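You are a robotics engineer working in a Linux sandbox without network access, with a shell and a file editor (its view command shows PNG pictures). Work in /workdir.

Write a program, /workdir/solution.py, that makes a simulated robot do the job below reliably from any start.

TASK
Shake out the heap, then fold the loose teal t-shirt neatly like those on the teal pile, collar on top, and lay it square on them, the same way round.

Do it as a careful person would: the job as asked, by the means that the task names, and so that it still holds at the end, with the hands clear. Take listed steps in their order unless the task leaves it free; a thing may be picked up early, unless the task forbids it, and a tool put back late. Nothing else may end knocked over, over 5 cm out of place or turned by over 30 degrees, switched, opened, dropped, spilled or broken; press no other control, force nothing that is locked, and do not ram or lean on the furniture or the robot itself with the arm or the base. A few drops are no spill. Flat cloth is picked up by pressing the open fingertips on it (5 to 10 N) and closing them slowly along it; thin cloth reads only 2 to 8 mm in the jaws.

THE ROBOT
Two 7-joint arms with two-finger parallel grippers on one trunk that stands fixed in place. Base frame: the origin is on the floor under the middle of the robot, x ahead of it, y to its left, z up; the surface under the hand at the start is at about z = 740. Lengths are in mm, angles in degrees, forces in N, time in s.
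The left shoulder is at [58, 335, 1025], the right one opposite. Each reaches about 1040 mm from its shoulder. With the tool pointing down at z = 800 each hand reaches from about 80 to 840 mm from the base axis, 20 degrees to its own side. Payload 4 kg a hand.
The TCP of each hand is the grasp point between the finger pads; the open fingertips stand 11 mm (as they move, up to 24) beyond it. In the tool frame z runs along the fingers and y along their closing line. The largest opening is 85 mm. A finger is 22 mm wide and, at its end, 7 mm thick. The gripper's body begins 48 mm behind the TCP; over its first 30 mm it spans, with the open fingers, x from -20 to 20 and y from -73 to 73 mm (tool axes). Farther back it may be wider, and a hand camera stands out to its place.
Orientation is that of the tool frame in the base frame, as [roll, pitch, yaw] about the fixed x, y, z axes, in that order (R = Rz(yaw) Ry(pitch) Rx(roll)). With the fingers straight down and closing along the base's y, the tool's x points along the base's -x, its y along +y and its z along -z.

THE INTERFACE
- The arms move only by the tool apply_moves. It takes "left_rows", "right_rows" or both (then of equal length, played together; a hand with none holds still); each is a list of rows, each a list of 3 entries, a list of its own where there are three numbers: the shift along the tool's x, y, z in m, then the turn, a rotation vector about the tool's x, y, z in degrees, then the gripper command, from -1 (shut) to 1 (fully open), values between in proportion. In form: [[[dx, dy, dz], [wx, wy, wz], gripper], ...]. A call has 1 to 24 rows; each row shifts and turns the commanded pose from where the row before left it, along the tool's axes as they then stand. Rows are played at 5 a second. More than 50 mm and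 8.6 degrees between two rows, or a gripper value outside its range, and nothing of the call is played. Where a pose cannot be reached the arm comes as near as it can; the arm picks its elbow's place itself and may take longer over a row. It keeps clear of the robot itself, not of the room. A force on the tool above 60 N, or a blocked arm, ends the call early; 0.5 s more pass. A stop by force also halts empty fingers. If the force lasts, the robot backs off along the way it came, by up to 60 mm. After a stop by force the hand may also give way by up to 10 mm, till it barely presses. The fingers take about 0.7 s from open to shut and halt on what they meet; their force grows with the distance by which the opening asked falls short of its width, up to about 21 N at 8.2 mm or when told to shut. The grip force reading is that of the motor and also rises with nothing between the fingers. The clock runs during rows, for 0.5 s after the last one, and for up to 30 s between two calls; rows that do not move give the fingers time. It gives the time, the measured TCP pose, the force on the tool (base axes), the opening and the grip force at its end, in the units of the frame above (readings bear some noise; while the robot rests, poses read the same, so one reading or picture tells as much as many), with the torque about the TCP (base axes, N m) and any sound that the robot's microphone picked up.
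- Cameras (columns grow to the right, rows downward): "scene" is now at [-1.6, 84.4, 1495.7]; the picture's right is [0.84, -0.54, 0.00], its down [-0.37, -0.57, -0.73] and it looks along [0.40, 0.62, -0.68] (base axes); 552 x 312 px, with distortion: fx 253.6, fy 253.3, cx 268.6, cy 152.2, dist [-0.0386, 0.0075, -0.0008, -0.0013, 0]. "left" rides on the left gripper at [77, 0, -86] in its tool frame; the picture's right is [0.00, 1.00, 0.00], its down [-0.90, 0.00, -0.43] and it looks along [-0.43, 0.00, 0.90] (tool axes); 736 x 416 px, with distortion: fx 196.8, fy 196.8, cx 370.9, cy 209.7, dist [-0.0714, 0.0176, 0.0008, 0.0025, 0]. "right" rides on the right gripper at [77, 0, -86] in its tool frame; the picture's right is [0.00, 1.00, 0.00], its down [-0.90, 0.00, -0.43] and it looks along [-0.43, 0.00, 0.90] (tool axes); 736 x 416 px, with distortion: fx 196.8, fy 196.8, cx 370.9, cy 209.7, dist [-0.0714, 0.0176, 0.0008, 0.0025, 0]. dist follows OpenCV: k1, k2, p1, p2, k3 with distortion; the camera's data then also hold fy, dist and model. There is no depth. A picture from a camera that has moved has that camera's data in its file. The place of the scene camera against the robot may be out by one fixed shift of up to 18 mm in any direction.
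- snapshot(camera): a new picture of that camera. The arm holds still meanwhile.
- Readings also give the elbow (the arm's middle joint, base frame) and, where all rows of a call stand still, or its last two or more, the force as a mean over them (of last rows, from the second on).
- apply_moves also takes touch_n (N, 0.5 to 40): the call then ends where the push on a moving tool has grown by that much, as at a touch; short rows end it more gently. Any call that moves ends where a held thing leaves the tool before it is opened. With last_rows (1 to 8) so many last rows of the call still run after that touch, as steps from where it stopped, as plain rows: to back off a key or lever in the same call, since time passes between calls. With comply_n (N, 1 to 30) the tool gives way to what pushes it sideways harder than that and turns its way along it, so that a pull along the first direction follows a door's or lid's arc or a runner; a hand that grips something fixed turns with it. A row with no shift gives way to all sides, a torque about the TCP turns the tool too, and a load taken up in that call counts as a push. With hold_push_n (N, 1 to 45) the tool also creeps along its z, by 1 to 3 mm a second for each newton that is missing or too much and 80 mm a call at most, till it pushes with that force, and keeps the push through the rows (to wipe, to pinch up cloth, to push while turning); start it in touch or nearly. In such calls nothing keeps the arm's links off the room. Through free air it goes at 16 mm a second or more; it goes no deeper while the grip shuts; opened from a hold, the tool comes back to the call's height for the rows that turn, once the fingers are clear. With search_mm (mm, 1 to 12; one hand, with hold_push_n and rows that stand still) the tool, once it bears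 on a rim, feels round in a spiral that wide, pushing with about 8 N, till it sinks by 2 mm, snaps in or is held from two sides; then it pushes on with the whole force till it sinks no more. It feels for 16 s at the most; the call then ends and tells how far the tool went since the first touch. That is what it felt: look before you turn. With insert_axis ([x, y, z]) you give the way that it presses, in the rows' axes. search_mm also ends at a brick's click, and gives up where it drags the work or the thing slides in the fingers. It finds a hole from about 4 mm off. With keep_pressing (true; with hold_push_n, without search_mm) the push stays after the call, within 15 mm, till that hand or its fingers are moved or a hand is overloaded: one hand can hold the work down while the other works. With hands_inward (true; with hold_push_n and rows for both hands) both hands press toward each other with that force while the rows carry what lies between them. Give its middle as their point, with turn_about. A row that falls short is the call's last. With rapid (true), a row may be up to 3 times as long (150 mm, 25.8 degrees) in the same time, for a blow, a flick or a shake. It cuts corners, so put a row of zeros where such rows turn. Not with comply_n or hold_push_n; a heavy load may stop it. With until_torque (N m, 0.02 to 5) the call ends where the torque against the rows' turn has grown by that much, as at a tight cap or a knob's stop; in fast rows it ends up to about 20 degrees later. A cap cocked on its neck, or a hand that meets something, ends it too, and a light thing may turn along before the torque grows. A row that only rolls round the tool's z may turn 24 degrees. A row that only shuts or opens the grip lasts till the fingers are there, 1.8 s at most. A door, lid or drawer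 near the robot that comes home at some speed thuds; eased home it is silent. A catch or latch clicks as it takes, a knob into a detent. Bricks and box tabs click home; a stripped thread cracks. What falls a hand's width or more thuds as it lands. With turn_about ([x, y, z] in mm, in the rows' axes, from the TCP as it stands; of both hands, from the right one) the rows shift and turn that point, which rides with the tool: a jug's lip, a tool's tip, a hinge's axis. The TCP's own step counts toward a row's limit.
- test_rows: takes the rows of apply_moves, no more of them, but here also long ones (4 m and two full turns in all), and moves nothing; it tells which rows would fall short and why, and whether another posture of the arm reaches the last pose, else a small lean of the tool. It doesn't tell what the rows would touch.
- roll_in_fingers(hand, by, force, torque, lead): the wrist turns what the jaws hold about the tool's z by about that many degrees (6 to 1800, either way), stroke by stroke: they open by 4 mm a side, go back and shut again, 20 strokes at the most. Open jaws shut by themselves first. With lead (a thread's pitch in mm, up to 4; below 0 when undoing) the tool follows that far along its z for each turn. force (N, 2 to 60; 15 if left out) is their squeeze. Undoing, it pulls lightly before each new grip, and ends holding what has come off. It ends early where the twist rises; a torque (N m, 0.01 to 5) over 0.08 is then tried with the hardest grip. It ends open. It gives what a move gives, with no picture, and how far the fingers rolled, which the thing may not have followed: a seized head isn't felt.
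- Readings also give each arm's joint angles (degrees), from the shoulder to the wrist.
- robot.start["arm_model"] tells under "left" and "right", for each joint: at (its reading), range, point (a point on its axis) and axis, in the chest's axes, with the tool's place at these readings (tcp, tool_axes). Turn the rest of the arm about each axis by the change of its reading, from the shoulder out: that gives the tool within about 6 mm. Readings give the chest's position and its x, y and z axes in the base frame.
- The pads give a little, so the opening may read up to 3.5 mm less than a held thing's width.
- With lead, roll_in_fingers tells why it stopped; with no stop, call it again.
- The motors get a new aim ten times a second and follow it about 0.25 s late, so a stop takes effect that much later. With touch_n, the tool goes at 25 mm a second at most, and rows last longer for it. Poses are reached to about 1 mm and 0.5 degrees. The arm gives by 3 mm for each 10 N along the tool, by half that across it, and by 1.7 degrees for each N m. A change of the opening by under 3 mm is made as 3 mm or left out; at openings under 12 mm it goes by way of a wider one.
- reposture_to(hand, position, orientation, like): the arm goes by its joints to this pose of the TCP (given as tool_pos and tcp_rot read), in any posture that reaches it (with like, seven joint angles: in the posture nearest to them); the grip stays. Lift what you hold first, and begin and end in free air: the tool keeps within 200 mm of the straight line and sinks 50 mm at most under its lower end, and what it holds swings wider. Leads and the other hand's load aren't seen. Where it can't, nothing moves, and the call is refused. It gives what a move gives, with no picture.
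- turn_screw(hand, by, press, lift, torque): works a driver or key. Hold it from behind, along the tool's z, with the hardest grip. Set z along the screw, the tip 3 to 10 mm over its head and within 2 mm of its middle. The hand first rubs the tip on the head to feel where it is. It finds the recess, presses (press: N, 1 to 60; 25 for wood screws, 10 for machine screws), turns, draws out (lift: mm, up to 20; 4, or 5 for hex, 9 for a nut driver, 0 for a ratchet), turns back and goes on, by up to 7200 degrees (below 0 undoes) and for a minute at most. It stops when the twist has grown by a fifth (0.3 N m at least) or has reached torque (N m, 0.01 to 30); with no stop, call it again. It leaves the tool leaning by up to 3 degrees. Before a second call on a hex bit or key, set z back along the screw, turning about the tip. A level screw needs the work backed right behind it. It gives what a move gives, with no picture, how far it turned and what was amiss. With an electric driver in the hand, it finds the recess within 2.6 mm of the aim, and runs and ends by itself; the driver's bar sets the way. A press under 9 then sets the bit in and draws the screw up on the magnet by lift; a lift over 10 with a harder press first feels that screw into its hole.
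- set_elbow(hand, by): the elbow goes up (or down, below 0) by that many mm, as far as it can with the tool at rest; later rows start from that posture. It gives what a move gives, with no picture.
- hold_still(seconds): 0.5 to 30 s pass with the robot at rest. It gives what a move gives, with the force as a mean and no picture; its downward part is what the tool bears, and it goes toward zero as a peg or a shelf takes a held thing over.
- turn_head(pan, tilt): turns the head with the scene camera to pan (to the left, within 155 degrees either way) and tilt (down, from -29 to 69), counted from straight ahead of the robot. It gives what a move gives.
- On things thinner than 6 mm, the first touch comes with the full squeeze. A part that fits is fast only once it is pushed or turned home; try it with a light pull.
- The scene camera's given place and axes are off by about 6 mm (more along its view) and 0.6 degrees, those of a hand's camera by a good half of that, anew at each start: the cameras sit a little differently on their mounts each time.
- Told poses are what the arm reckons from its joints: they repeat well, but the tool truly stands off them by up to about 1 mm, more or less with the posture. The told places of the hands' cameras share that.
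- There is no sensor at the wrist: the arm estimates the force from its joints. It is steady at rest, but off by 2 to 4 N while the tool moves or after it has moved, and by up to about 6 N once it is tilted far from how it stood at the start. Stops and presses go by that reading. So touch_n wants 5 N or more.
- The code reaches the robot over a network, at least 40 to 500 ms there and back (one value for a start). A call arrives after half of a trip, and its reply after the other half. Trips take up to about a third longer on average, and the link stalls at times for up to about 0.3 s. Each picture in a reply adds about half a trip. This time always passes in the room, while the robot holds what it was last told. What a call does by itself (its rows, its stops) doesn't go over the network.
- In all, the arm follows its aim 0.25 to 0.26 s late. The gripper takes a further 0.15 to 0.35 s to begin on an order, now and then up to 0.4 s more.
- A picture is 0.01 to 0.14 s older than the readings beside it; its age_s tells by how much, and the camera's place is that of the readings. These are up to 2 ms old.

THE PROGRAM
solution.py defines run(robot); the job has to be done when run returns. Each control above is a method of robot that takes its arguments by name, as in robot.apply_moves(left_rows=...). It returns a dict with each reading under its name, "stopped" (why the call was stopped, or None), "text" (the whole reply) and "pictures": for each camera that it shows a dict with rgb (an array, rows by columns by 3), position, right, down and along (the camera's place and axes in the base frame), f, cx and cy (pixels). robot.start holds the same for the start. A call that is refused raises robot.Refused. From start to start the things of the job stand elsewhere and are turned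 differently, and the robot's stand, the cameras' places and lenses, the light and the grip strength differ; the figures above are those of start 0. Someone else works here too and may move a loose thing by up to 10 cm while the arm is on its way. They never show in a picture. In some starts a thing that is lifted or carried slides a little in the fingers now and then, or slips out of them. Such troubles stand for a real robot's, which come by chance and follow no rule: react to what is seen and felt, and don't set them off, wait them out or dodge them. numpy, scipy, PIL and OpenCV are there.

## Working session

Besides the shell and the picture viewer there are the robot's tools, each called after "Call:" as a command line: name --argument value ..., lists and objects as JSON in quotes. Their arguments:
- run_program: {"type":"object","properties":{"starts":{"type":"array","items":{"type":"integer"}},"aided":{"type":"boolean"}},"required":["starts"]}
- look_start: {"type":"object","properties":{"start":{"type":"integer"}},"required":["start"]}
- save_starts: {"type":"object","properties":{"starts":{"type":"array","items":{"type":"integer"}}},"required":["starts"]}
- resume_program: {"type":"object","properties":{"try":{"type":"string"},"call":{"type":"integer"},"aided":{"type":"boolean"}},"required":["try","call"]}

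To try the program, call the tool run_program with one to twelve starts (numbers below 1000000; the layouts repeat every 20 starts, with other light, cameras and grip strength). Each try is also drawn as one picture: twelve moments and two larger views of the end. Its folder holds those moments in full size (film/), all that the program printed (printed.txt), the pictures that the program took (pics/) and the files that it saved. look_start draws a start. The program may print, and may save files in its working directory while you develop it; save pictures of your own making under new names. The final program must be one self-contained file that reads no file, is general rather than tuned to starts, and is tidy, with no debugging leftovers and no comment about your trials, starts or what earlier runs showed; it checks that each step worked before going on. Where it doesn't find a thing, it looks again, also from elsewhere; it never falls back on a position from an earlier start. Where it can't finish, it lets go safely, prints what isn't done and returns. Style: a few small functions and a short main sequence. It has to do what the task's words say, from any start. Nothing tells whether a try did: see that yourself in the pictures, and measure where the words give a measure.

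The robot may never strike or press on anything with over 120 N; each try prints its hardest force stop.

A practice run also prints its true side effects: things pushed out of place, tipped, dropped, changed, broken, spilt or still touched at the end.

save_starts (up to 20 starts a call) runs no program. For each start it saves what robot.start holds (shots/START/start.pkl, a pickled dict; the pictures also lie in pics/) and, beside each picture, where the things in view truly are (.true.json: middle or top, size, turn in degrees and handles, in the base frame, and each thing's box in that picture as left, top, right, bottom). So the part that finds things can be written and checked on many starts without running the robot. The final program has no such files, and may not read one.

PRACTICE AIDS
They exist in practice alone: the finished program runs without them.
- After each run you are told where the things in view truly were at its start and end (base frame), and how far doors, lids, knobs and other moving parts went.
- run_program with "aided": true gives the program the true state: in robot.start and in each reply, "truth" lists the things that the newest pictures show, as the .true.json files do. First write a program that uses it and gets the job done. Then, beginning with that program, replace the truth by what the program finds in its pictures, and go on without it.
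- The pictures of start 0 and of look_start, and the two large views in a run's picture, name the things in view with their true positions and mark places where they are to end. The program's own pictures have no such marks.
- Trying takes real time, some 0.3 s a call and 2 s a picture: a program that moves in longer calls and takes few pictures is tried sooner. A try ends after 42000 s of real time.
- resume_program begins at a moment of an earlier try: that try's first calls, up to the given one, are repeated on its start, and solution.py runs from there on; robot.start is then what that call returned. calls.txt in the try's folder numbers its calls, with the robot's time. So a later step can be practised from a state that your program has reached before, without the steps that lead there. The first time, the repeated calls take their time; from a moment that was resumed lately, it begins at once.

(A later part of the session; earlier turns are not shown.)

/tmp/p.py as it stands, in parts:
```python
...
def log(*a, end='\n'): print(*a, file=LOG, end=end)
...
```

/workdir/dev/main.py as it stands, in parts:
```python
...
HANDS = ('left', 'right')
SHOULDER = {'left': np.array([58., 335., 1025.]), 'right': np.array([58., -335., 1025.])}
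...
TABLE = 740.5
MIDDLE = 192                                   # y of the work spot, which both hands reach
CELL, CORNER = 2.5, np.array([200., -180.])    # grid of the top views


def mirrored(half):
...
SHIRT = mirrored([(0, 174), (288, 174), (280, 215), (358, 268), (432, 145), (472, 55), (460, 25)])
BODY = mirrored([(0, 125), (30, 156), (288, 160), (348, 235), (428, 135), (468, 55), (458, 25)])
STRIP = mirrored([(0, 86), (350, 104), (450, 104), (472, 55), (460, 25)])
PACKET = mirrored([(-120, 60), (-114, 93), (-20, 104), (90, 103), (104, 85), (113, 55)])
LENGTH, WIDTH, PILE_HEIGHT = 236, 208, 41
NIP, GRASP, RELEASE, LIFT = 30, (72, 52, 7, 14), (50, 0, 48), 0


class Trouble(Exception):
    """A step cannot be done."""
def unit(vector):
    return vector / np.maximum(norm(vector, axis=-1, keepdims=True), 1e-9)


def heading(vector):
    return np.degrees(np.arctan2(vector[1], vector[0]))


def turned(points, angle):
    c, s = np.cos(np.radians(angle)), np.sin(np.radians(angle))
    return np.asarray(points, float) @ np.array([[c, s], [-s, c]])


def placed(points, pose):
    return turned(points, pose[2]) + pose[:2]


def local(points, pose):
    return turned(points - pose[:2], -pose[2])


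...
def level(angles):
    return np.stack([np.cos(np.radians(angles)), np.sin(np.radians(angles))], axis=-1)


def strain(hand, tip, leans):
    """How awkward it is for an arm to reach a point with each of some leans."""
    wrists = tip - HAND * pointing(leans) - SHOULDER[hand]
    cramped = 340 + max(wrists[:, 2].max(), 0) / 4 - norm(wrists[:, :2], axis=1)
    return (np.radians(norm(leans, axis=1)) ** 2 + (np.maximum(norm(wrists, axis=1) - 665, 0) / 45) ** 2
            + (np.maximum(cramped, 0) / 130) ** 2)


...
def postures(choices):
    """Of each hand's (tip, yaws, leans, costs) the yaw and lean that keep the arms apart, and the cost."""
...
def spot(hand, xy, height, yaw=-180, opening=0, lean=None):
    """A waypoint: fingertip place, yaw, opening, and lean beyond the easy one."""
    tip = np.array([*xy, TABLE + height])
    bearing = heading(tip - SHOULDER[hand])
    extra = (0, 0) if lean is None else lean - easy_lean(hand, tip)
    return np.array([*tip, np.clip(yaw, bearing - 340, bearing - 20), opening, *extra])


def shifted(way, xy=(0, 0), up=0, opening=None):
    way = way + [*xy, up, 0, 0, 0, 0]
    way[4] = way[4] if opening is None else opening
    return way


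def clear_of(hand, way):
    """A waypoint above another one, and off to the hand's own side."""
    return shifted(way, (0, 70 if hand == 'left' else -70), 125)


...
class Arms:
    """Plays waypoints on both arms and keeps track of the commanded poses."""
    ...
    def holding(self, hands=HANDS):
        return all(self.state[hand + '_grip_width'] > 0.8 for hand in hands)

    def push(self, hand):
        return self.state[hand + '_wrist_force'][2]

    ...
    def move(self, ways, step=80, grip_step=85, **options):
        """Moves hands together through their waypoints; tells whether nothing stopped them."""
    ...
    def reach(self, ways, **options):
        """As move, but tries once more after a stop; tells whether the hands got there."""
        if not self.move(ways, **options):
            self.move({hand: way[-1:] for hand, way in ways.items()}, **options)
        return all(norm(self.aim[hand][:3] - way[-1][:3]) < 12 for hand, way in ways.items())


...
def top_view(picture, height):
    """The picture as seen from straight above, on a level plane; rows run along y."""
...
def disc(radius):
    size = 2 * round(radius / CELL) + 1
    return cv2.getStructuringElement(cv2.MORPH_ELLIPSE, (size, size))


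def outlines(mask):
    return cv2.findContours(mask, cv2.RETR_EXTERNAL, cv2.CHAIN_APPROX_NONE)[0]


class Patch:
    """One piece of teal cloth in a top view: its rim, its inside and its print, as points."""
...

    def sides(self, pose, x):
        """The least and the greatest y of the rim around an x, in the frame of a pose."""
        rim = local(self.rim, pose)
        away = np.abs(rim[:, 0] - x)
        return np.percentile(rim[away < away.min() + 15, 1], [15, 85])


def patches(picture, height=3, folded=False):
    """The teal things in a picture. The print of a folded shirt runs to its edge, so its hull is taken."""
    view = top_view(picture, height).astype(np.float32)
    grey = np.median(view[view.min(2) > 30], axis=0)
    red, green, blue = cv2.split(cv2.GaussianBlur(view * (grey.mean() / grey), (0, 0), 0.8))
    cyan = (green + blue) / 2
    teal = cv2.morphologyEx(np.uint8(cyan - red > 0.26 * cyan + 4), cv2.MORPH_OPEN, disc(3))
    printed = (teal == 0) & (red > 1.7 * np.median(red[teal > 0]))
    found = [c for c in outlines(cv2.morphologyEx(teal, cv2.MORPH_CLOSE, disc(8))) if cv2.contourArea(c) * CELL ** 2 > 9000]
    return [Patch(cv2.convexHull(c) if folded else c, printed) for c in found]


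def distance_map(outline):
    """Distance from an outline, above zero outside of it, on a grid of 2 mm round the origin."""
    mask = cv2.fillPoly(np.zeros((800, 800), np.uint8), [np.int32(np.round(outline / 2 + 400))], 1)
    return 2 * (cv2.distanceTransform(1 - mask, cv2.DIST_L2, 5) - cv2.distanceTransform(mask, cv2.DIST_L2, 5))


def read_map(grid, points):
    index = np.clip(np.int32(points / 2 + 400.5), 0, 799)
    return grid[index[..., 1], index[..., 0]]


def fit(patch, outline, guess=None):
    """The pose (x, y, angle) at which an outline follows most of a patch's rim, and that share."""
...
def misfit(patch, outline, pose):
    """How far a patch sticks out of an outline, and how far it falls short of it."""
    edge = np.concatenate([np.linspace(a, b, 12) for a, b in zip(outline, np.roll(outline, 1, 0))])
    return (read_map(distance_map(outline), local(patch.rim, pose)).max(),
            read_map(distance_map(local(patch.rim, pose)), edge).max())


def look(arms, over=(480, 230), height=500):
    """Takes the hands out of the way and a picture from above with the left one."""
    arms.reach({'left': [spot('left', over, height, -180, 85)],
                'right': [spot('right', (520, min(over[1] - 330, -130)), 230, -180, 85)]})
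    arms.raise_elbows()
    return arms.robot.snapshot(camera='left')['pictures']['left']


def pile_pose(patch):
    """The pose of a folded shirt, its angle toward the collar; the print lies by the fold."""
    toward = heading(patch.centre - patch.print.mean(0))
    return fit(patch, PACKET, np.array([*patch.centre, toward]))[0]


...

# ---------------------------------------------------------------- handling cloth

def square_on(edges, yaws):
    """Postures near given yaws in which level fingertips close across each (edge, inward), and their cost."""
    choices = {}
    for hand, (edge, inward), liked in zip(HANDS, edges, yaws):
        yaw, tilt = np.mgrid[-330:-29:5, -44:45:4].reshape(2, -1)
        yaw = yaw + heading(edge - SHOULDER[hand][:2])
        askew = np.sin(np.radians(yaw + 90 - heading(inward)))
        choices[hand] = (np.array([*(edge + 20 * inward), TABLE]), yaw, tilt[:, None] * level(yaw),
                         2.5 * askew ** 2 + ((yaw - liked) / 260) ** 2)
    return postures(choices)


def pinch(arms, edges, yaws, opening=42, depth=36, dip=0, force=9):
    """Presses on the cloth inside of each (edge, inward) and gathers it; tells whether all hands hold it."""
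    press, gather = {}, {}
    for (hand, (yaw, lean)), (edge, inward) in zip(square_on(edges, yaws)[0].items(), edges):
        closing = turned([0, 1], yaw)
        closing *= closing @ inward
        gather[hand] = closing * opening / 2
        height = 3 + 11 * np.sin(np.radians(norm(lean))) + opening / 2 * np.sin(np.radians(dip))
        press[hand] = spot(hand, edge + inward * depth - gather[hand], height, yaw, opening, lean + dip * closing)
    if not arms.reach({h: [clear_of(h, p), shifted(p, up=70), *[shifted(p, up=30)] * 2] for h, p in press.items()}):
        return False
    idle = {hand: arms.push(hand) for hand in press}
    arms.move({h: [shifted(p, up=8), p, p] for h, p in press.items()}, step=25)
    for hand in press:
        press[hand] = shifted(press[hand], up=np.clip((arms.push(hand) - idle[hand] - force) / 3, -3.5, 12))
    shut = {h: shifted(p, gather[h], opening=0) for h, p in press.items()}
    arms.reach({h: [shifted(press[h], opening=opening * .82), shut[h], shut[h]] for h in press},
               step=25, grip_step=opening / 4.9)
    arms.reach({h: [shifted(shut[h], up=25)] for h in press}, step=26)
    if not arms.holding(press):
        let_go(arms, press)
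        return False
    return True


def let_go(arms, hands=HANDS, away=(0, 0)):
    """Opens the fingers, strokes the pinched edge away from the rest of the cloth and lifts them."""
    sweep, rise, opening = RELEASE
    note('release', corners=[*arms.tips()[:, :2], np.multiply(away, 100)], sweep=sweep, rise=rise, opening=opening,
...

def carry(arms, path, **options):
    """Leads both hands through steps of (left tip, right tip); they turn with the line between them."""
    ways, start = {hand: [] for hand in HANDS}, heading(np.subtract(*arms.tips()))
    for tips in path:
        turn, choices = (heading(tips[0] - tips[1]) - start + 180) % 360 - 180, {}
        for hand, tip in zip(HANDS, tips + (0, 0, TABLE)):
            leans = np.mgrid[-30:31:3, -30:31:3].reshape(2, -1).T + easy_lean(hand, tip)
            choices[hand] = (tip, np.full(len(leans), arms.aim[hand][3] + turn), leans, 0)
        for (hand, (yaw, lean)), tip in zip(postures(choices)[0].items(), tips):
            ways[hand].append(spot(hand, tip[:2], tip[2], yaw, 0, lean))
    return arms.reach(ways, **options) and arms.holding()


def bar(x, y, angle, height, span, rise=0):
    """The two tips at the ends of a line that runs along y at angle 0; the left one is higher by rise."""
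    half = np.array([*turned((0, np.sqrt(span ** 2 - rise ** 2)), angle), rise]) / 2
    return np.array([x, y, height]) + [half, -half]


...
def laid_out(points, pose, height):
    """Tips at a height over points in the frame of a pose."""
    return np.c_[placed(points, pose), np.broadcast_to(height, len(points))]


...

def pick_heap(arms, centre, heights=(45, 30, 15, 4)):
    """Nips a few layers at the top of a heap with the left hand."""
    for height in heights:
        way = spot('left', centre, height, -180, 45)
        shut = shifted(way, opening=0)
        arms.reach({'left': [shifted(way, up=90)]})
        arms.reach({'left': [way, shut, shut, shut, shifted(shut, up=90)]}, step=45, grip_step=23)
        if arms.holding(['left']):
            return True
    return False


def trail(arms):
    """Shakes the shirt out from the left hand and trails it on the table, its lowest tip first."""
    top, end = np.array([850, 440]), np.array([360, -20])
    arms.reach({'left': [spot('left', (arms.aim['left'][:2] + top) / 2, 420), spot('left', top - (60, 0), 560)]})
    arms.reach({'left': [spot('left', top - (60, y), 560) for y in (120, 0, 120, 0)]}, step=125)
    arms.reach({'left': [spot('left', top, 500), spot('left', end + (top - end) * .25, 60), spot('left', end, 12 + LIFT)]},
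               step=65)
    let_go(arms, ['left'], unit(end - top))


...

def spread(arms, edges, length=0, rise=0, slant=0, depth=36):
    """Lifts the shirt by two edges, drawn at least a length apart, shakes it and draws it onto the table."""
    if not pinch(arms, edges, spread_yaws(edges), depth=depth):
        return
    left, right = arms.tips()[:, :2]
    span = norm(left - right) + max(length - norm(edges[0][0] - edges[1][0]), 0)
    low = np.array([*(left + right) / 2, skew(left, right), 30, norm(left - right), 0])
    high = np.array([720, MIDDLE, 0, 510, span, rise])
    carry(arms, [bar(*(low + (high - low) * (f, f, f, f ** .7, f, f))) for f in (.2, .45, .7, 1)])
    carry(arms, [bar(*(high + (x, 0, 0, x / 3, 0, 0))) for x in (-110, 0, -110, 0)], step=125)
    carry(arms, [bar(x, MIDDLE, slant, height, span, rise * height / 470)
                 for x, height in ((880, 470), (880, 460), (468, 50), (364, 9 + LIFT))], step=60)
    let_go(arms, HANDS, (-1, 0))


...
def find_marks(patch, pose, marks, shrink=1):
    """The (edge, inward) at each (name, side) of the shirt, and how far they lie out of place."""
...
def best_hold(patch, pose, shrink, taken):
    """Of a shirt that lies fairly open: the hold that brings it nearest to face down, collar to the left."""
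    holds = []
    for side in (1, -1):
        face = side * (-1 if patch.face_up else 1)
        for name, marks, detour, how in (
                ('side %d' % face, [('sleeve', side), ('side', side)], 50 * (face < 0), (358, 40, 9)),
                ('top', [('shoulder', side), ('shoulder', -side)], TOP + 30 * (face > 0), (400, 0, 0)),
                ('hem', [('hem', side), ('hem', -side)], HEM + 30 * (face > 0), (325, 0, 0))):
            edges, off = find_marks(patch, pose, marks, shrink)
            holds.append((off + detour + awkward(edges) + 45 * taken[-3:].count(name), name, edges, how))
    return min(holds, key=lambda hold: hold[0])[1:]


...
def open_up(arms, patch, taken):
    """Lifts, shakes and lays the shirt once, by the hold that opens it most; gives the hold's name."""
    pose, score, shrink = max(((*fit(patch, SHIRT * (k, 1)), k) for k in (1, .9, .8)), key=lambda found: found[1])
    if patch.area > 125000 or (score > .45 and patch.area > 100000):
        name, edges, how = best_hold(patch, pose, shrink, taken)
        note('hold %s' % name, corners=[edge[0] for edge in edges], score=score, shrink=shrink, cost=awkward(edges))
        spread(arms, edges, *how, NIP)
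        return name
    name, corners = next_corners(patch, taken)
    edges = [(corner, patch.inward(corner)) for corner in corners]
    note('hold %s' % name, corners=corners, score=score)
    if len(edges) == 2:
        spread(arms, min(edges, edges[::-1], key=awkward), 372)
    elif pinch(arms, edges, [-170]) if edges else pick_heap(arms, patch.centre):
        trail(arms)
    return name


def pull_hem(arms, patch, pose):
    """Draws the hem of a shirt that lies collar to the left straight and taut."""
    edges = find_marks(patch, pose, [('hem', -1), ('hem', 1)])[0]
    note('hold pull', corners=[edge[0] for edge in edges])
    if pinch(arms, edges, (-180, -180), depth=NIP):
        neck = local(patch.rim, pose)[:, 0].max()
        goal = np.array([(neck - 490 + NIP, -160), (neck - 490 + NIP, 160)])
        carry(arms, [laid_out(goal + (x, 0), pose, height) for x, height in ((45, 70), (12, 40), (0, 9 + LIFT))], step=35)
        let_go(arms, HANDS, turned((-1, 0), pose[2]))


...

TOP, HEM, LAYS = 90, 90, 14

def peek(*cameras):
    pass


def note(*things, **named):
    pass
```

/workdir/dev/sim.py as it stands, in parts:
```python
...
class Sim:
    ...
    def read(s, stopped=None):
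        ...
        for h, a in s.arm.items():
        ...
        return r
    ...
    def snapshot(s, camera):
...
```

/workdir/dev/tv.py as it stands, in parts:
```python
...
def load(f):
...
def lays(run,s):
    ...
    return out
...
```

```bash
cd /workdir/dev
python - <<'E'
import re,glob,numpy as np,collections
D=collections.defaultdict(list)
for f in glob.glob('/workdir/runs/012_start*/log.txt'):
    L=[l for l in open(f) if re.match(r'c\d+ ',l) and ' w ' in l or l.startswith('FLAT')]
    for i,l in enumerate(L):
        if l.startswith('FLAT'): break
        if re.match(r'c\d+  7 ',l) and re.match(r'c\d+  3 ',L[i-1]) and re.match(r'c\d+  1 ',L[i+1]):
            for h in 'LR':
                g=[re.search(h+r' (-?\d+) (-?\d+) (\d+) F (-?\d+) (-?\d+) (-?\d+) w ([\d.]+)',x) for x in L[i-2:i+2]]
                if all(g) and float(g[2][7])<3.7: D[h].append([int(x[6]) for x in g]+[int(g[2][3])-int(g[1][3])])
for h in D:
    a=np.array(D[h]); print(h,len(a),'idle,touch,closed,lifted,dz',a.mean(0).round(1),a.std(0).round(1),np.percentile(a[:,2],[0,10,50,90,100]))
E
```

```text
L 63 idle,touch,closed,lifted,dz [0.  1.3 3.1 0.2 0.5] [1.  1.5 1.4 0.9 0.7] [-1.  1.  3.  5.  7.]
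R 48 idle,touch,closed,lifted,dz [0.3 2.  4.3 0.2 0.9] [0.9 2.2 2.3 1.1 0.9] [ 1.   1.7  4.   7.3 10. ]
```

```bash
cd /workdir/dev; python - <<'E'
s=open('main.py').read()
def rep(a,b,n=1):
    global s
    assert s.count(a)>=1,a
    s=s.replace(a,b) if n==0 else s.replace(a,b,n)
def between(a,b,new):
    global s
    i=s.index(a); j=s.index(b,i) if b else len(s); s=s[:i]+new+s[j:]
rep("""MIDDLE = 192                                   # y of the work spot, which both hands reach
""","""MIDDLE = 192                                   # y of the work spot, which both hands reach
REACH = np.array([-85, 490])                   # least and greatest y at which both can stroke the table
PARTING = 208                                  # y between the folded shirt and the pile drawn up beside it
""")
rep("NIP, GRASP, RELEASE, LIFT = 30, (72, 52, 7, 14), (50, 0, 48), 0\n","NIP = 26                                       # how much of an edge a pinch gathers\n")
between("    def sides(self, pose, x):","def distance_map",'''    def sides(self, pose, x):
        """The least and the greatest y of the rim around an x, in the frame of a pose."""
        rim = local(self.rim, pose)
        away = np.abs(rim[:, 0] - x)
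        return np.percentile(rim[away < away.min() + 15, 1], [15, 85])

    def ends(self, pose, way, places):
        """The x of the hem end (way -1) or the collar end (1) at some y, in the frame of a pose."""
        rim = local(self.rim, pose)
        return np.array([rim[np.argmax(way * rim[:, 0] - 10 * np.maximum(np.abs(rim[:, 1] - y) - 5, 0)), 0]
                         for y in places])


def patches(picture, height=3, folded=False, least=-np.inf, most=np.inf):
    """The teal things between two y. The print of a folded shirt runs to its edge, so its hull is taken."""
    view = top_view(picture, height).astype(np.float32)
    grey = np.median(view[view.min(2) > 30], axis=0)
    red, green, blue = cv2.split(cv2.GaussianBlur(view * (grey.mean() / grey), (0, 0), 0.8))
    cyan = (green + blue) / 2
    teal = cv2.morphologyEx(np.uint8(cyan - red > 0.26 * cyan + 4), cv2.MORPH_OPEN, disc(3))
    if not teal.any():
        return []
    printed = (teal == 0) & (red > 1.7 * np.median(red[teal > 0]))
    y = np.arange(len(teal)) * CELL + CORNER[1]
    teal[(y < least) | (y > most)] = 0
    found = [c for c in outlines(cv2.morphologyEx(teal, cv2.MORPH_CLOSE, disc(8))) if cv2.contourArea(c) * CELL ** 2 > 9000]
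    return [Patch(cv2.convexHull(c) if folded else c, printed) for c in found]


''')
between("def pile_pose(patch):","# ---------------------------------------------------------------- handling",'''def look_closely(arms, pose, height, least=-np.inf, most=np.inf):
    """The folded thing that lies nearest to a pose, or None."""
    found = patches(look(arms, pose[:2] - (35, 0), 330), height, True, least, most)
    return min(found, key=lambda patch: norm(patch.centre - pose[:2]), default=None)


def pile_pose(patch):
    """The pose of a folded shirt, its angle toward the collar; the print lies by the fold."""
    toward = heading(patch.centre - patch.print.mean(0))
    return fit(patch, PACKET, np.array([*patch.centre, toward]))[0]


def find_pile(arms, near=None, least=-np.inf, height=PILE_HEIGHT - 8):
    """The pose of the teal thing that is most like a folded shirt with its print up, or None."""
    views = [((470, 520), 500), ((420, 680), 450), ((520, 300), 500)]
    for over, above in views if near is None else [(near[:2] - (25, 0), 330)] + views:
        found = [(p, pile_pose(p)) for p in patches(look(arms, over, above), height, True, least) if p.face_up]
        found = [(sum(misfit(p, PACKET, pose)), pose, p) for p, pose in found]
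        error, pose, patch = min(found, key=lambda f: f[0], default=(np.inf, None, None))
        if error < 70:
            note('pile', patch, pose, PACKET, z=height, error=error)
            return pose
    return None


def find_shirt(arms, pile, height=3):
    for over in ((480, 230), (420, 150), (560, 400)):
        found = patches(look(arms, over), height, most=pile[1] - 135)
        if found:
            return max(found, key=lambda patch: patch.area)
    raise Trouble('the loose shirt is not to be seen')


''')
between("def square_on(edges, yaws):","def carry(",'''def square_on(edges, yaws):
    """Postures near given yaws in which level fingertips close across each (edge, inward), and their cost."""
    choices = {}
    for hand, (edge, inward), liked in zip(HANDS, edges, yaws):
        yaw, tilt = np.mgrid[-330:-29:5, -44:33:4].reshape(2, -1)
        yaw = yaw + heading(edge - SHOULDER[hand][:2])
        choices[hand] = (np.array([*(edge + 20 * inward), TABLE]), yaw, tilt[:, None] * level(yaw),
                         2.5 * (level(yaw) @ inward) ** 2 + ((yaw - liked) / 260) ** 2)
    return postures(choices)


def resting(lean):
    """The height of the fingertips' middle when their lower edge lies on the cloth."""
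    return 3 + 11 * np.sin(np.radians(norm(lean)))


def touch_down(arms, ways, force):
    """Sets the fingertips down at waypoints; gives how much higher each presses with a force, or None."""
    if not arms.reach({h: [clear_of(h, w), shifted(w, up=70), *[shifted(w, up=30)] * 2] for h, w in ways.items()}):
        return None
    idle = {hand: arms.push(hand) for hand in ways}
    arms.move({h: [shifted(w, up=8), w, w] for h, w in ways.items()}, step=25)
    return {hand: np.clip((arms.push(hand) - idle[hand] - force) / 3, -4, 12) for hand in ways}


def pinch(arms, edges, yaws, opening=42, depth=NIP, dip=0, force=9):
    """Presses on the cloth inside of each (edge, inward) and gathers it; tells whether all hands hold it.

    The outer finger does the gathering. With a dip it stands lower, and scoops up many layers."""
    ways, gather, slope = {}, {}, opening / 2 * np.sin(np.radians(dip))
    for (hand, (yaw, lean)), (edge, inward) in zip(square_on(edges, yaws)[0].items(), edges):
        closing = turned([0, 1], yaw)
        closing *= closing @ inward
        gather[hand] = closing * opening / 2
        ways[hand] = spot(hand, edge + inward * depth - gather[hand], resting(lean) + slope, yaw, opening,
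                          lean + dip * closing)
    rises = touch_down(arms, ways, force)
    if rises is None:
        return False
    shut = {h: shifted(w, gather[h], rises[h] - slope / 2, 0) for h, w in ways.items()}
    arms.reach({h: [shifted(w, up=rises[h], opening=opening * .82), shut[h], shut[h]] for h, w in ways.items()},
               step=25, grip_step=opening / 4.9)
    arms.reach({h: [shifted(shut[h], up=25)] for h in ways}, step=26)
    if not arms.holding(ways):
        let_go(arms, ways)
        return False
    return True


def stroke(arms, starts, ends):
    """Presses the fingertips of both hands on the cloth and draws it along the table."""
    chosen = square_on([(end, np.zeros(2)) for end in ends], (-180, -160))[0]
    paths = {hand: [spot(hand, xy, resting(lean), yaw, PAD, lean) for xy in np.linspace(start, end, 6)]
             for (hand, (yaw, lean)), start, end in zip(chosen.items(), starts, ends)}
    rises = touch_down(arms, {hand: path[0] for hand, path in paths.items()}, PRESS)
    if rises is not None:
        arms.reach({h: [shifted(way, up=rises[h]) for way in path + path[-1:]] for h, path in paths.items()}, step=22)
        arms.reach({h: [shifted(path[-1], up=45), clear_of(h, path[-1])] for h, path in paths.items()}, step=49)


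def let_go(arms, hands=HANDS, away=(0, 0)):
    """Opens the fingers, brushes the pinched edge away from the rest of the cloth and lifts them."""
    note('release', corners=[*arms.tips()[:, :2], np.multiply(away, 100)], h=arms.tips()[0, 2])
    ways = {}
    for hand in hands:
        loose, end = shifted(arms.aim[hand], opening=20), shifted(arms.aim[hand], np.multiply(away, 52), opening=48)
        ways[hand] = [loose, (loose + end) / 2, end, end, shifted(end, up=48), clear_of(hand, end)]
    arms.reach(ways, step=49)


''')
rep('''def pick_heap(arms, centre, heights=(45, 30, 15, 4)):
    """Nips a few layers at the top of a heap with the left hand."""
    for height in heights:
        way = spot('left', centre, height, -180, 45)''','''def pick_heap(arms, centre, base=0):
    """Nips a few layers at the top of a heap with the left hand; tells whether it holds them."""
    for height in (45, 30, 15, 4):
        way = spot('left', centre, base + height, -180, 45)''')
rep("12 + LIFT)]","12)]"); rep("(364, 9 + LIFT)","(364, 9)")
rep("def spread(arms, edges, length=0, rise=0, slant=0, depth=36):","def spread(arms, edges, length, rise=0, slant=0, depth=NIP):")
rep("TOP + 30","90 + 30"); rep("HEM + 30","90 + 30")
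rep("spread(arms, edges, *how, NIP)","spread(arms, edges, *how)")
rep("spread(arms, min(edges, edges[::-1], key=awkward), 372)","spread(arms, min(edges, edges[::-1], key=awkward), 372, depth=34)")
rep("elif pinch(arms, edges, [-170]) if edges","elif pinch(arms, edges, [-170], depth=34) if edges")
between("def pull_hem(","TOP, HEM, LAYS",'''def smooth(arms, patch, pose, to_collar):
    """Draws the shirt along by its shoulders or its hem, which unrolls the other end and pulls out pleats."""
    starts, room = {}, {}
    for way, places, limit in ((-1, (-135, 135), REACH[0]), (1, (-115, 115), REACH[1])):
        starts[way] = np.c_[patch.ends(pose, way, places) - 25 * way, places]
        room[way] = np.min(way * (limit - placed(starts[way], pose)[:, 1]))
    way = 1 if room[1] > 55 and (to_collar or room[-1] < 35) else -1
    ends = starts[way] * (1, 1.06) + (way * np.clip(room[way], 0, 110), 0)
    note('hold smooth', corners=[*placed(starts[way], pose), *placed(ends, pose)], way=way, press=PRESS, pad=PAD)
    stroke(arms, placed(starts[way], pose), placed(ends, pose))


def lay_flat(arms, pile):
    """Works the shirt until it lies flat and face down, collar to the left; gives its patch and pose."""
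    taken = []
    while len(taken) < LAYS:
        patch = find_shirt(arms, pile)
        pose, score = fit(patch, SHIRT)
        out, short = misfit(patch, SHIRT, pose)[0], misfit(patch, BODY, pose)[1]
        yoke = misfit(patch, BODY[BODY[:, 0] > 300], pose)[1]
        note('lay', patch, pose, SHIRT, score=score, out=out, short=short, yoke=yoke, area=patch.area, up=patch.face_up)
        ready = not patch.face_up and abs(pose[2] - 90) < 22 and patch.area > 140000
        if ready and max(out - 5, short) < min(11 + 2.5 * sum(name[:4] in ('side', 'smoo') for name in taken), 32):
            return patch, pose
        if ready and short < 85 and taken[-3:] != ['smooth'] * 3:
            smooth(arms, patch, pose, yoke < short - 3 or yoke < 25)
            taken.append('smooth')
        else:
            taken.append(open_up(arms, patch, taken))
    raise Trouble('the shirt would not lie flat')


# ---------------------------------------------------------------- folding

def arc(starts, goals, rise):
    """The steps of two tips that carry a flap over and set it down."""
    path = []
    for angle in np.linspace(0, np.pi, 9)[1:]:
        tips = starts + (goals - starts) * (1 - np.cos(angle)) / 2
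        height = rise * norm(goals - starts, axis=1) / 2 * np.sin(angle) ** (1.5 if angle > 1.6 else 1)
        path.append(np.c_[tips[:, :2], np.maximum(height, goals[:, 2] + 12 * (angle < 3))])
    return path


def fold_side(arms, patch, pose, side):
    """Folds a side with its sleeve onto the back."""
    edges = find_marks(patch, pose, [('sleeve', side), ('side', side)])[0]
    if pinch(arms, edges, (-120, -120)):
        held = local(arms.tips()[:, :2], pose)
        hem = np.clip(204 - side * held[1, 1], 40, 62)
        goals = laid_out(np.c_[held[:, 0], side * np.array([15, hem])], pose, (19 + 3 * side, 15))
        carry(arms, arc(arms.tips(), goals, .8), step=45)
        let_go(arms, HANDS, turned((0, -side), pose[2]))


def fold_sides(arms, patch, pose, pile):
    """Folds both sides in; gives the strip's patch and pose, or None if it is not straight."""
    for side in (-1, 1):
        for _ in range(2):
            fold_side(arms, patch, pose, side)
            patch = find_shirt(arms, pile, 5)
            note('side', patch, pose, SHIRT, z=5)
            if max(side * local(patch.rim, pose)[:, 1]) < 190:
                break
    pose = fit(patch, STRIP, pose)[0]
    width, collar = np.ptp(patch.sides(pose, 380)), patch.ends(pose, 1, (-55, 0, 55)).min()
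    note('strip', patch, pose, STRIP, z=5, out=misfit(patch, STRIP, pose)[0], width=width, collar=collar)
    return (patch, pose) if misfit(patch, STRIP, pose)[0] < 32 and abs(width - WIDTH) < 24 and collar > 438 else None


def end_edges(pose, way, x, places):
    """The (edge, inward) at an x and some y on the hem end (way -1) or the collar end (1)."""
    return [(placed((x, y), pose), turned((-way, 0), pose[2])) for y in places]


def follow_collar(arms, pose):
    """The pose of the strip as the left camera shows its collar end, while the hands hold its hem."""
    for patch in patches(arms.robot.snapshot(camera='left')['pictures']['left'], 6):
        shift = np.array([patch.ends(pose, 1, range(-60, 61, 20)).mean() - 464, patch.sides(pose, 400).mean()])
        note('collar', patch, pose, STRIP, z=6, along=shift[0], across=shift[1], width=np.ptp(patch.sides(pose, 400)))
        if norm(shift) < 60:
            return np.array([*placed(shift, pose), pose[2]])
    return pose


def fold_half(arms, patch, pose):
    """Draws the strip by its hem into reach of both hands and folds the hem up to the collar.

    Gives the pose of the folded shirt, or None."""
    places = patch.sides(pose, 35) + (15, -15)
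    edges = end_edges(pose, -1, patch.ends(pose, -1, places).mean(), places)
    if not any(pinch(arms, edges, (-180, -180), *HEM_GRASP) for _ in range(2)):
        return None
    held = local(arms.tips()[:, :2], pose)
    drag = (placed((464, 0), pose)[1] - (PARTING - 38)) / np.sin(np.radians(pose[2]))
    pose = np.array([*placed((-drag, 0), pose), pose[2]])
    carry(arms, [laid_out(held - (22, 0), pose, 25)], step=30)
    starts, goals = arms.tips(), np.c_[[408, 408], places - places.mean()]
    carry(arms, arc(starts, laid_out(goals, pose, 22), .9)[:4], step=45)
    pose = follow_collar(arms, pose)
    done = carry(arms, arc(starts, laid_out(goals, pose, 22), .9)[4:], step=45)
    let_go(arms, HANDS, turned((1, 0), pose[2]))
    return np.array([*placed((352, 0), pose), pose[2]]) if done else None


def find_packet(arms, near):
    """The patch and pose of the folded shirt, or None if it is not square."""
    patch = look_closely(arms, near, 12, most=PARTING)
    if patch is None:
        return None
    pose = fit(patch, PACKET, np.array([*patch.centre, near[2]]))[0]
    length, width = np.ptp(local(patch.rim, pose), axis=0)
    note('packet', patch, pose, PACKET, z=12, out=misfit(patch, PACKET, pose)[0], length=length, width=width)
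    return (patch, pose) if misfit(patch, PACKET, pose)[0] < 30 and -20 < length - LENGTH < 36 and abs(width - WIDTH) < 26 else None


# ---------------------------------------------------------------- stacking

def slide_pile(arms, pose, goal):
    """Pushes the pile sideways with the open left hand, on a smooth curve from one pose to another."""
    side = np.sign(local(pose[:2], goal)[1])
    span = norm(goal[:2] - pose[:2])
    ends = [turned((0, -side * span), end[2]) for end in (pose, goal)]
    curve = CubicHermiteSpline([0, 1], [pose[:2], goal[:2]], ends)

    def behind(part, gap=0):
        ahead = unit(curve(part, 1))
        angle = (heading(ahead) + side * 90 + 180) % 360 - 180
        point = curve(part) - ahead * (WIDTH / 2 + 11 + gap)
        leans = np.arange(0 if side > 0 else 6, 45)[:, None] * turned((0, 1), angle)
        lean = leans[np.argmin(strain('left', np.array([*point, TABLE]), leans))]
        return spot('left', point, resting(lean) + 3, angle - 90, 85, lean)

    first, last = behind(0, 40), behind(1, 35)
    arms.reach({'left': [shifted(first, up=140), shifted(first, up=48)]})
    if arms.move({'left': [first]}, step=30, touch_n=14):
        arms.reach({'left': [behind(0, 10)] + [behind(part) for part in np.linspace(0, 1, int(span / 22) + 2)]}, step=30)
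        arms.reach({'left': [last]}, step=49)
    arms.reach({'left': [shifted(arms.aim['left'], up=140)]}, step=49)


def move_pile(arms, pose, goal, height):
    """Slides the pile, which stands so high, to a goal; gives its pose there, or None if it cannot be made out."""
    for _ in range(3):
        slide_pile(arms, pose, goal)
        pose = find_pile(arms, goal, PARTING, height)
        if pose is None or abs(pose[1] - goal[1]) < 35:
            return pose
    raise Trouble('the pile would not slide')


def work_pose(home):
    """Where the pile is to stand while the shirt is laid on it, in reach of both hands."""
    run = home[1] - (PARTING + 147)
    straight = home[0] + run * np.tan(np.radians(home[2]))
    wanted = np.degrees(np.arctan2(np.clip(straight, 465, 510) - home[0], run))
    bearing = home[2] + np.clip(wanted - home[2], -run / 22, run / 22)
    return np.array([home[0] + run * np.tan(np.radians(bearing)), home[1] - run, 2 * bearing - home[2]])


def put_on_pile(arms, patch, pose, pile):
    """Lifts the folded shirt by its open end and lays it on the pile, fold first and turned over."""
    places = (-72, 72)
    if not pinch(arms, end_edges(pose, 1, patch.ends(pose, 1, places).mean(), places), (-180, -180), 64, 44, 8, 14):
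        return False
    peek('left', 'right')
    held, fold = local(arms.tips()[:, :2], pose), local(patch.rim, pose)[:, 0].min()
    hang, span = held[:, 0].mean() - fold, norm(held[0] - held[1])
    carry(arms, [laid_out(held - (hang * (1 - np.cos(a)), 0), pose, 25 + hang * np.sin(a))
                 for a in np.radians([20, 45, 70, 90])], step=45)
    top = PILE_HEIGHT + hang + 25
    here = np.array([*placed((fold, 0), pose), pose[2] - 180, top, span])
    there = np.array([*placed((-LENGTH / 2 - 45, 0), pile), pile[2], top, span])
    carry(arms, [bar(*step) for step in np.linspace(here, there, 5)], step=45)
    steps = ((-42, hang - 20), (hang * .32, hang * .8), (hang * .76, hang * .47), (hang - 14, 45), (hang + 6, FINAL))
    carry(arms, [bar(*placed((x - LENGTH / 2, 0), pile), pile[2], PILE_HEIGHT + height, span) for x, height in steps], step=32)
    peek('scene')
    let_go(arms, HANDS, turned((1, 0), pile[2]))
    return True


def lies_neatly(arms, pile):
    """Whether the shirt lies on the pile with its edges on the pile's and its print in the middle."""
    patch = look_closely(arms, pile, PILE_HEIGHT + 14)
    if patch is None or not patch.face_up:
        return False
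    marks = local(patch.print, pile)
    marks = marks[marks[:, 0] > -80]
    note('laid', patch, pile, PACKET, z=55, out=misfit(patch, PACKET, pile)[0], area=len(marks) * CELL ** 2,
         top=np.percentile(marks[:, 0], 97), middle=marks[:, 1].mean())
    return (misfit(patch, PACKET, pile)[0] < 25 and len(marks) * CELL ** 2 > 1200
            and abs(np.percentile(marks[:, 0], 97) - PRINT_TOP) < 28 and abs(marks[:, 1].mean()) < 18)


def stack(arms, packet, home):
    """Draws the pile up, lays the folded shirt on it and slides it back; tells whether the shirt lies well."""
    goal = work_pose(home)
    pile, neat = move_pile(arms, home, goal, PILE_HEIGHT - 8), False
    for _ in range(0 if pile is None else 2):
        found = find_packet(arms, packet)
        if found and put_on_pile(arms, *found, pile):
            neat = lies_neatly(arms, pile)
            break
    back = move_pile(arms, goal if pile is None else pile, home, PILE_HEIGHT + 14)
    if back is not None and (norm(back[:2] - home[:2]) > 45 or abs(back[2] - home[2]) > 25):
        raise Trouble('the pile is not back in its place')
    return neat and back is not None


# ---------------------------------------------------------------- the job

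def locate_pile(arms, near=None):
    pose = find_pile(arms, near)
    if pose is None:
        raise Trouble('the pile is not to be seen')
    return pose


def fold_and_stack(arms):
    """Does the job; after a step that has gone wrong the shirt is shaken out afresh."""
    pile = locate_pile(arms)
    for left in reversed(range(ATTEMPTS)):
        strip = fold_sides(arms, *lay_flat(arms, pile), pile)
        packet = fold_half(arms, *strip) if strip else None
        if packet is None or not find_packet(arms, packet):
            continue
        pile = locate_pile(arms, pile)
        if stack(arms, packet, pile):
            return
        if left and pick_heap(arms, pile[:2], PILE_HEIGHT + 4):
            trail(arms)
    raise Trouble('the shirt does not lie neatly on the pile')


def run(robot):
    arms = Arms(robot)
    try:
        fold_and_stack(arms)
        print('The shirt lies folded on the pile.')
    except (Trouble, robot.Refused) as trouble:
        let_go(arms)
        print('Not done:', trouble)


''')
rep("TOP, HEM, LAYS = 90, 90, 14","LAYS, ATTEMPTS, PRESS, PAD, HEM_GRASP, FINAL, PRINT_TOP = 22, 3, 11, 20, (48, 28, 7, 14), 24, 10")
open('main.py','w').write(s)
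E
cat > /tmp/t.py <<'E'
import sys; sys.path.insert(0,'/workdir/dev')
import tv,numpy as np
m=tv.m
for s in (12,13,14,15,17,19,20,21,23):
    L=tv.lays('012',s); N=[l for l in open(f'/workdir/runs/012_start{s}/log.txt') if l.startswith('##') and not l.startswith(('## hold','## release'))]
    out=''
    for kind,z in (('work',33),('laid',55)):
        k=[i for i,e in enumerate(L) if e[1]==kind][-1]; pose=np.array(list(map(float,N[k].split()[2:5])))
        P=min(m.patches(tv.load(L[k][2]),z,True,208 if kind=='work' else -999),key=lambda p:np.linalg.norm(p.centre-pose[:2]))
        q=m.local(P.print,pose); q=q[q[:,0]>-80]
        out+=' | %s out %.0f area %.0f'%(kind,m.misfit(P,m.PACKET,pose)[0],len(q)*6.25)+(' top %.0f mid %.0f'%(np.percentile(q[:,0],97),q[:,1].mean()) if len(q) else '')
    print(s,out)
E
python /tmp/t.py
```

```text
12  | work out 2 area 4162 top -14 mid 6 | laid out 8 area 3031 top 0 mid -4
13  | work out 4 area 4281 top -13 mid 8 | laid out 18 area 3019 top -7 mid -2
14  | work out 2 area 4050 top -11 mid 7 | laid out 24 area 3700 top -29 mid 33
15  | work out 4 area 4056 top -11 mid 7 | laid out 60 area 0
17  | work out 3 area 4125 top -12 mid 7 | laid out 22 area 3119 top -11 mid 1
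19  | work out 6 area 3875 top -16 mid 7 | laid out 12 area 2594 top -35 mid -18
20  | work out 4 area 4012 top -12 mid 5 | laid out 12 area 2688 top -9 mid 4
21  | work out 4 area 4125 top -12 mid 6 | laid out 16 area 3369 top 6 mid 8
23  | work out 4 area 4281 top -12 mid 4 | laid out 23 area 3512 top -4 mid -16
```

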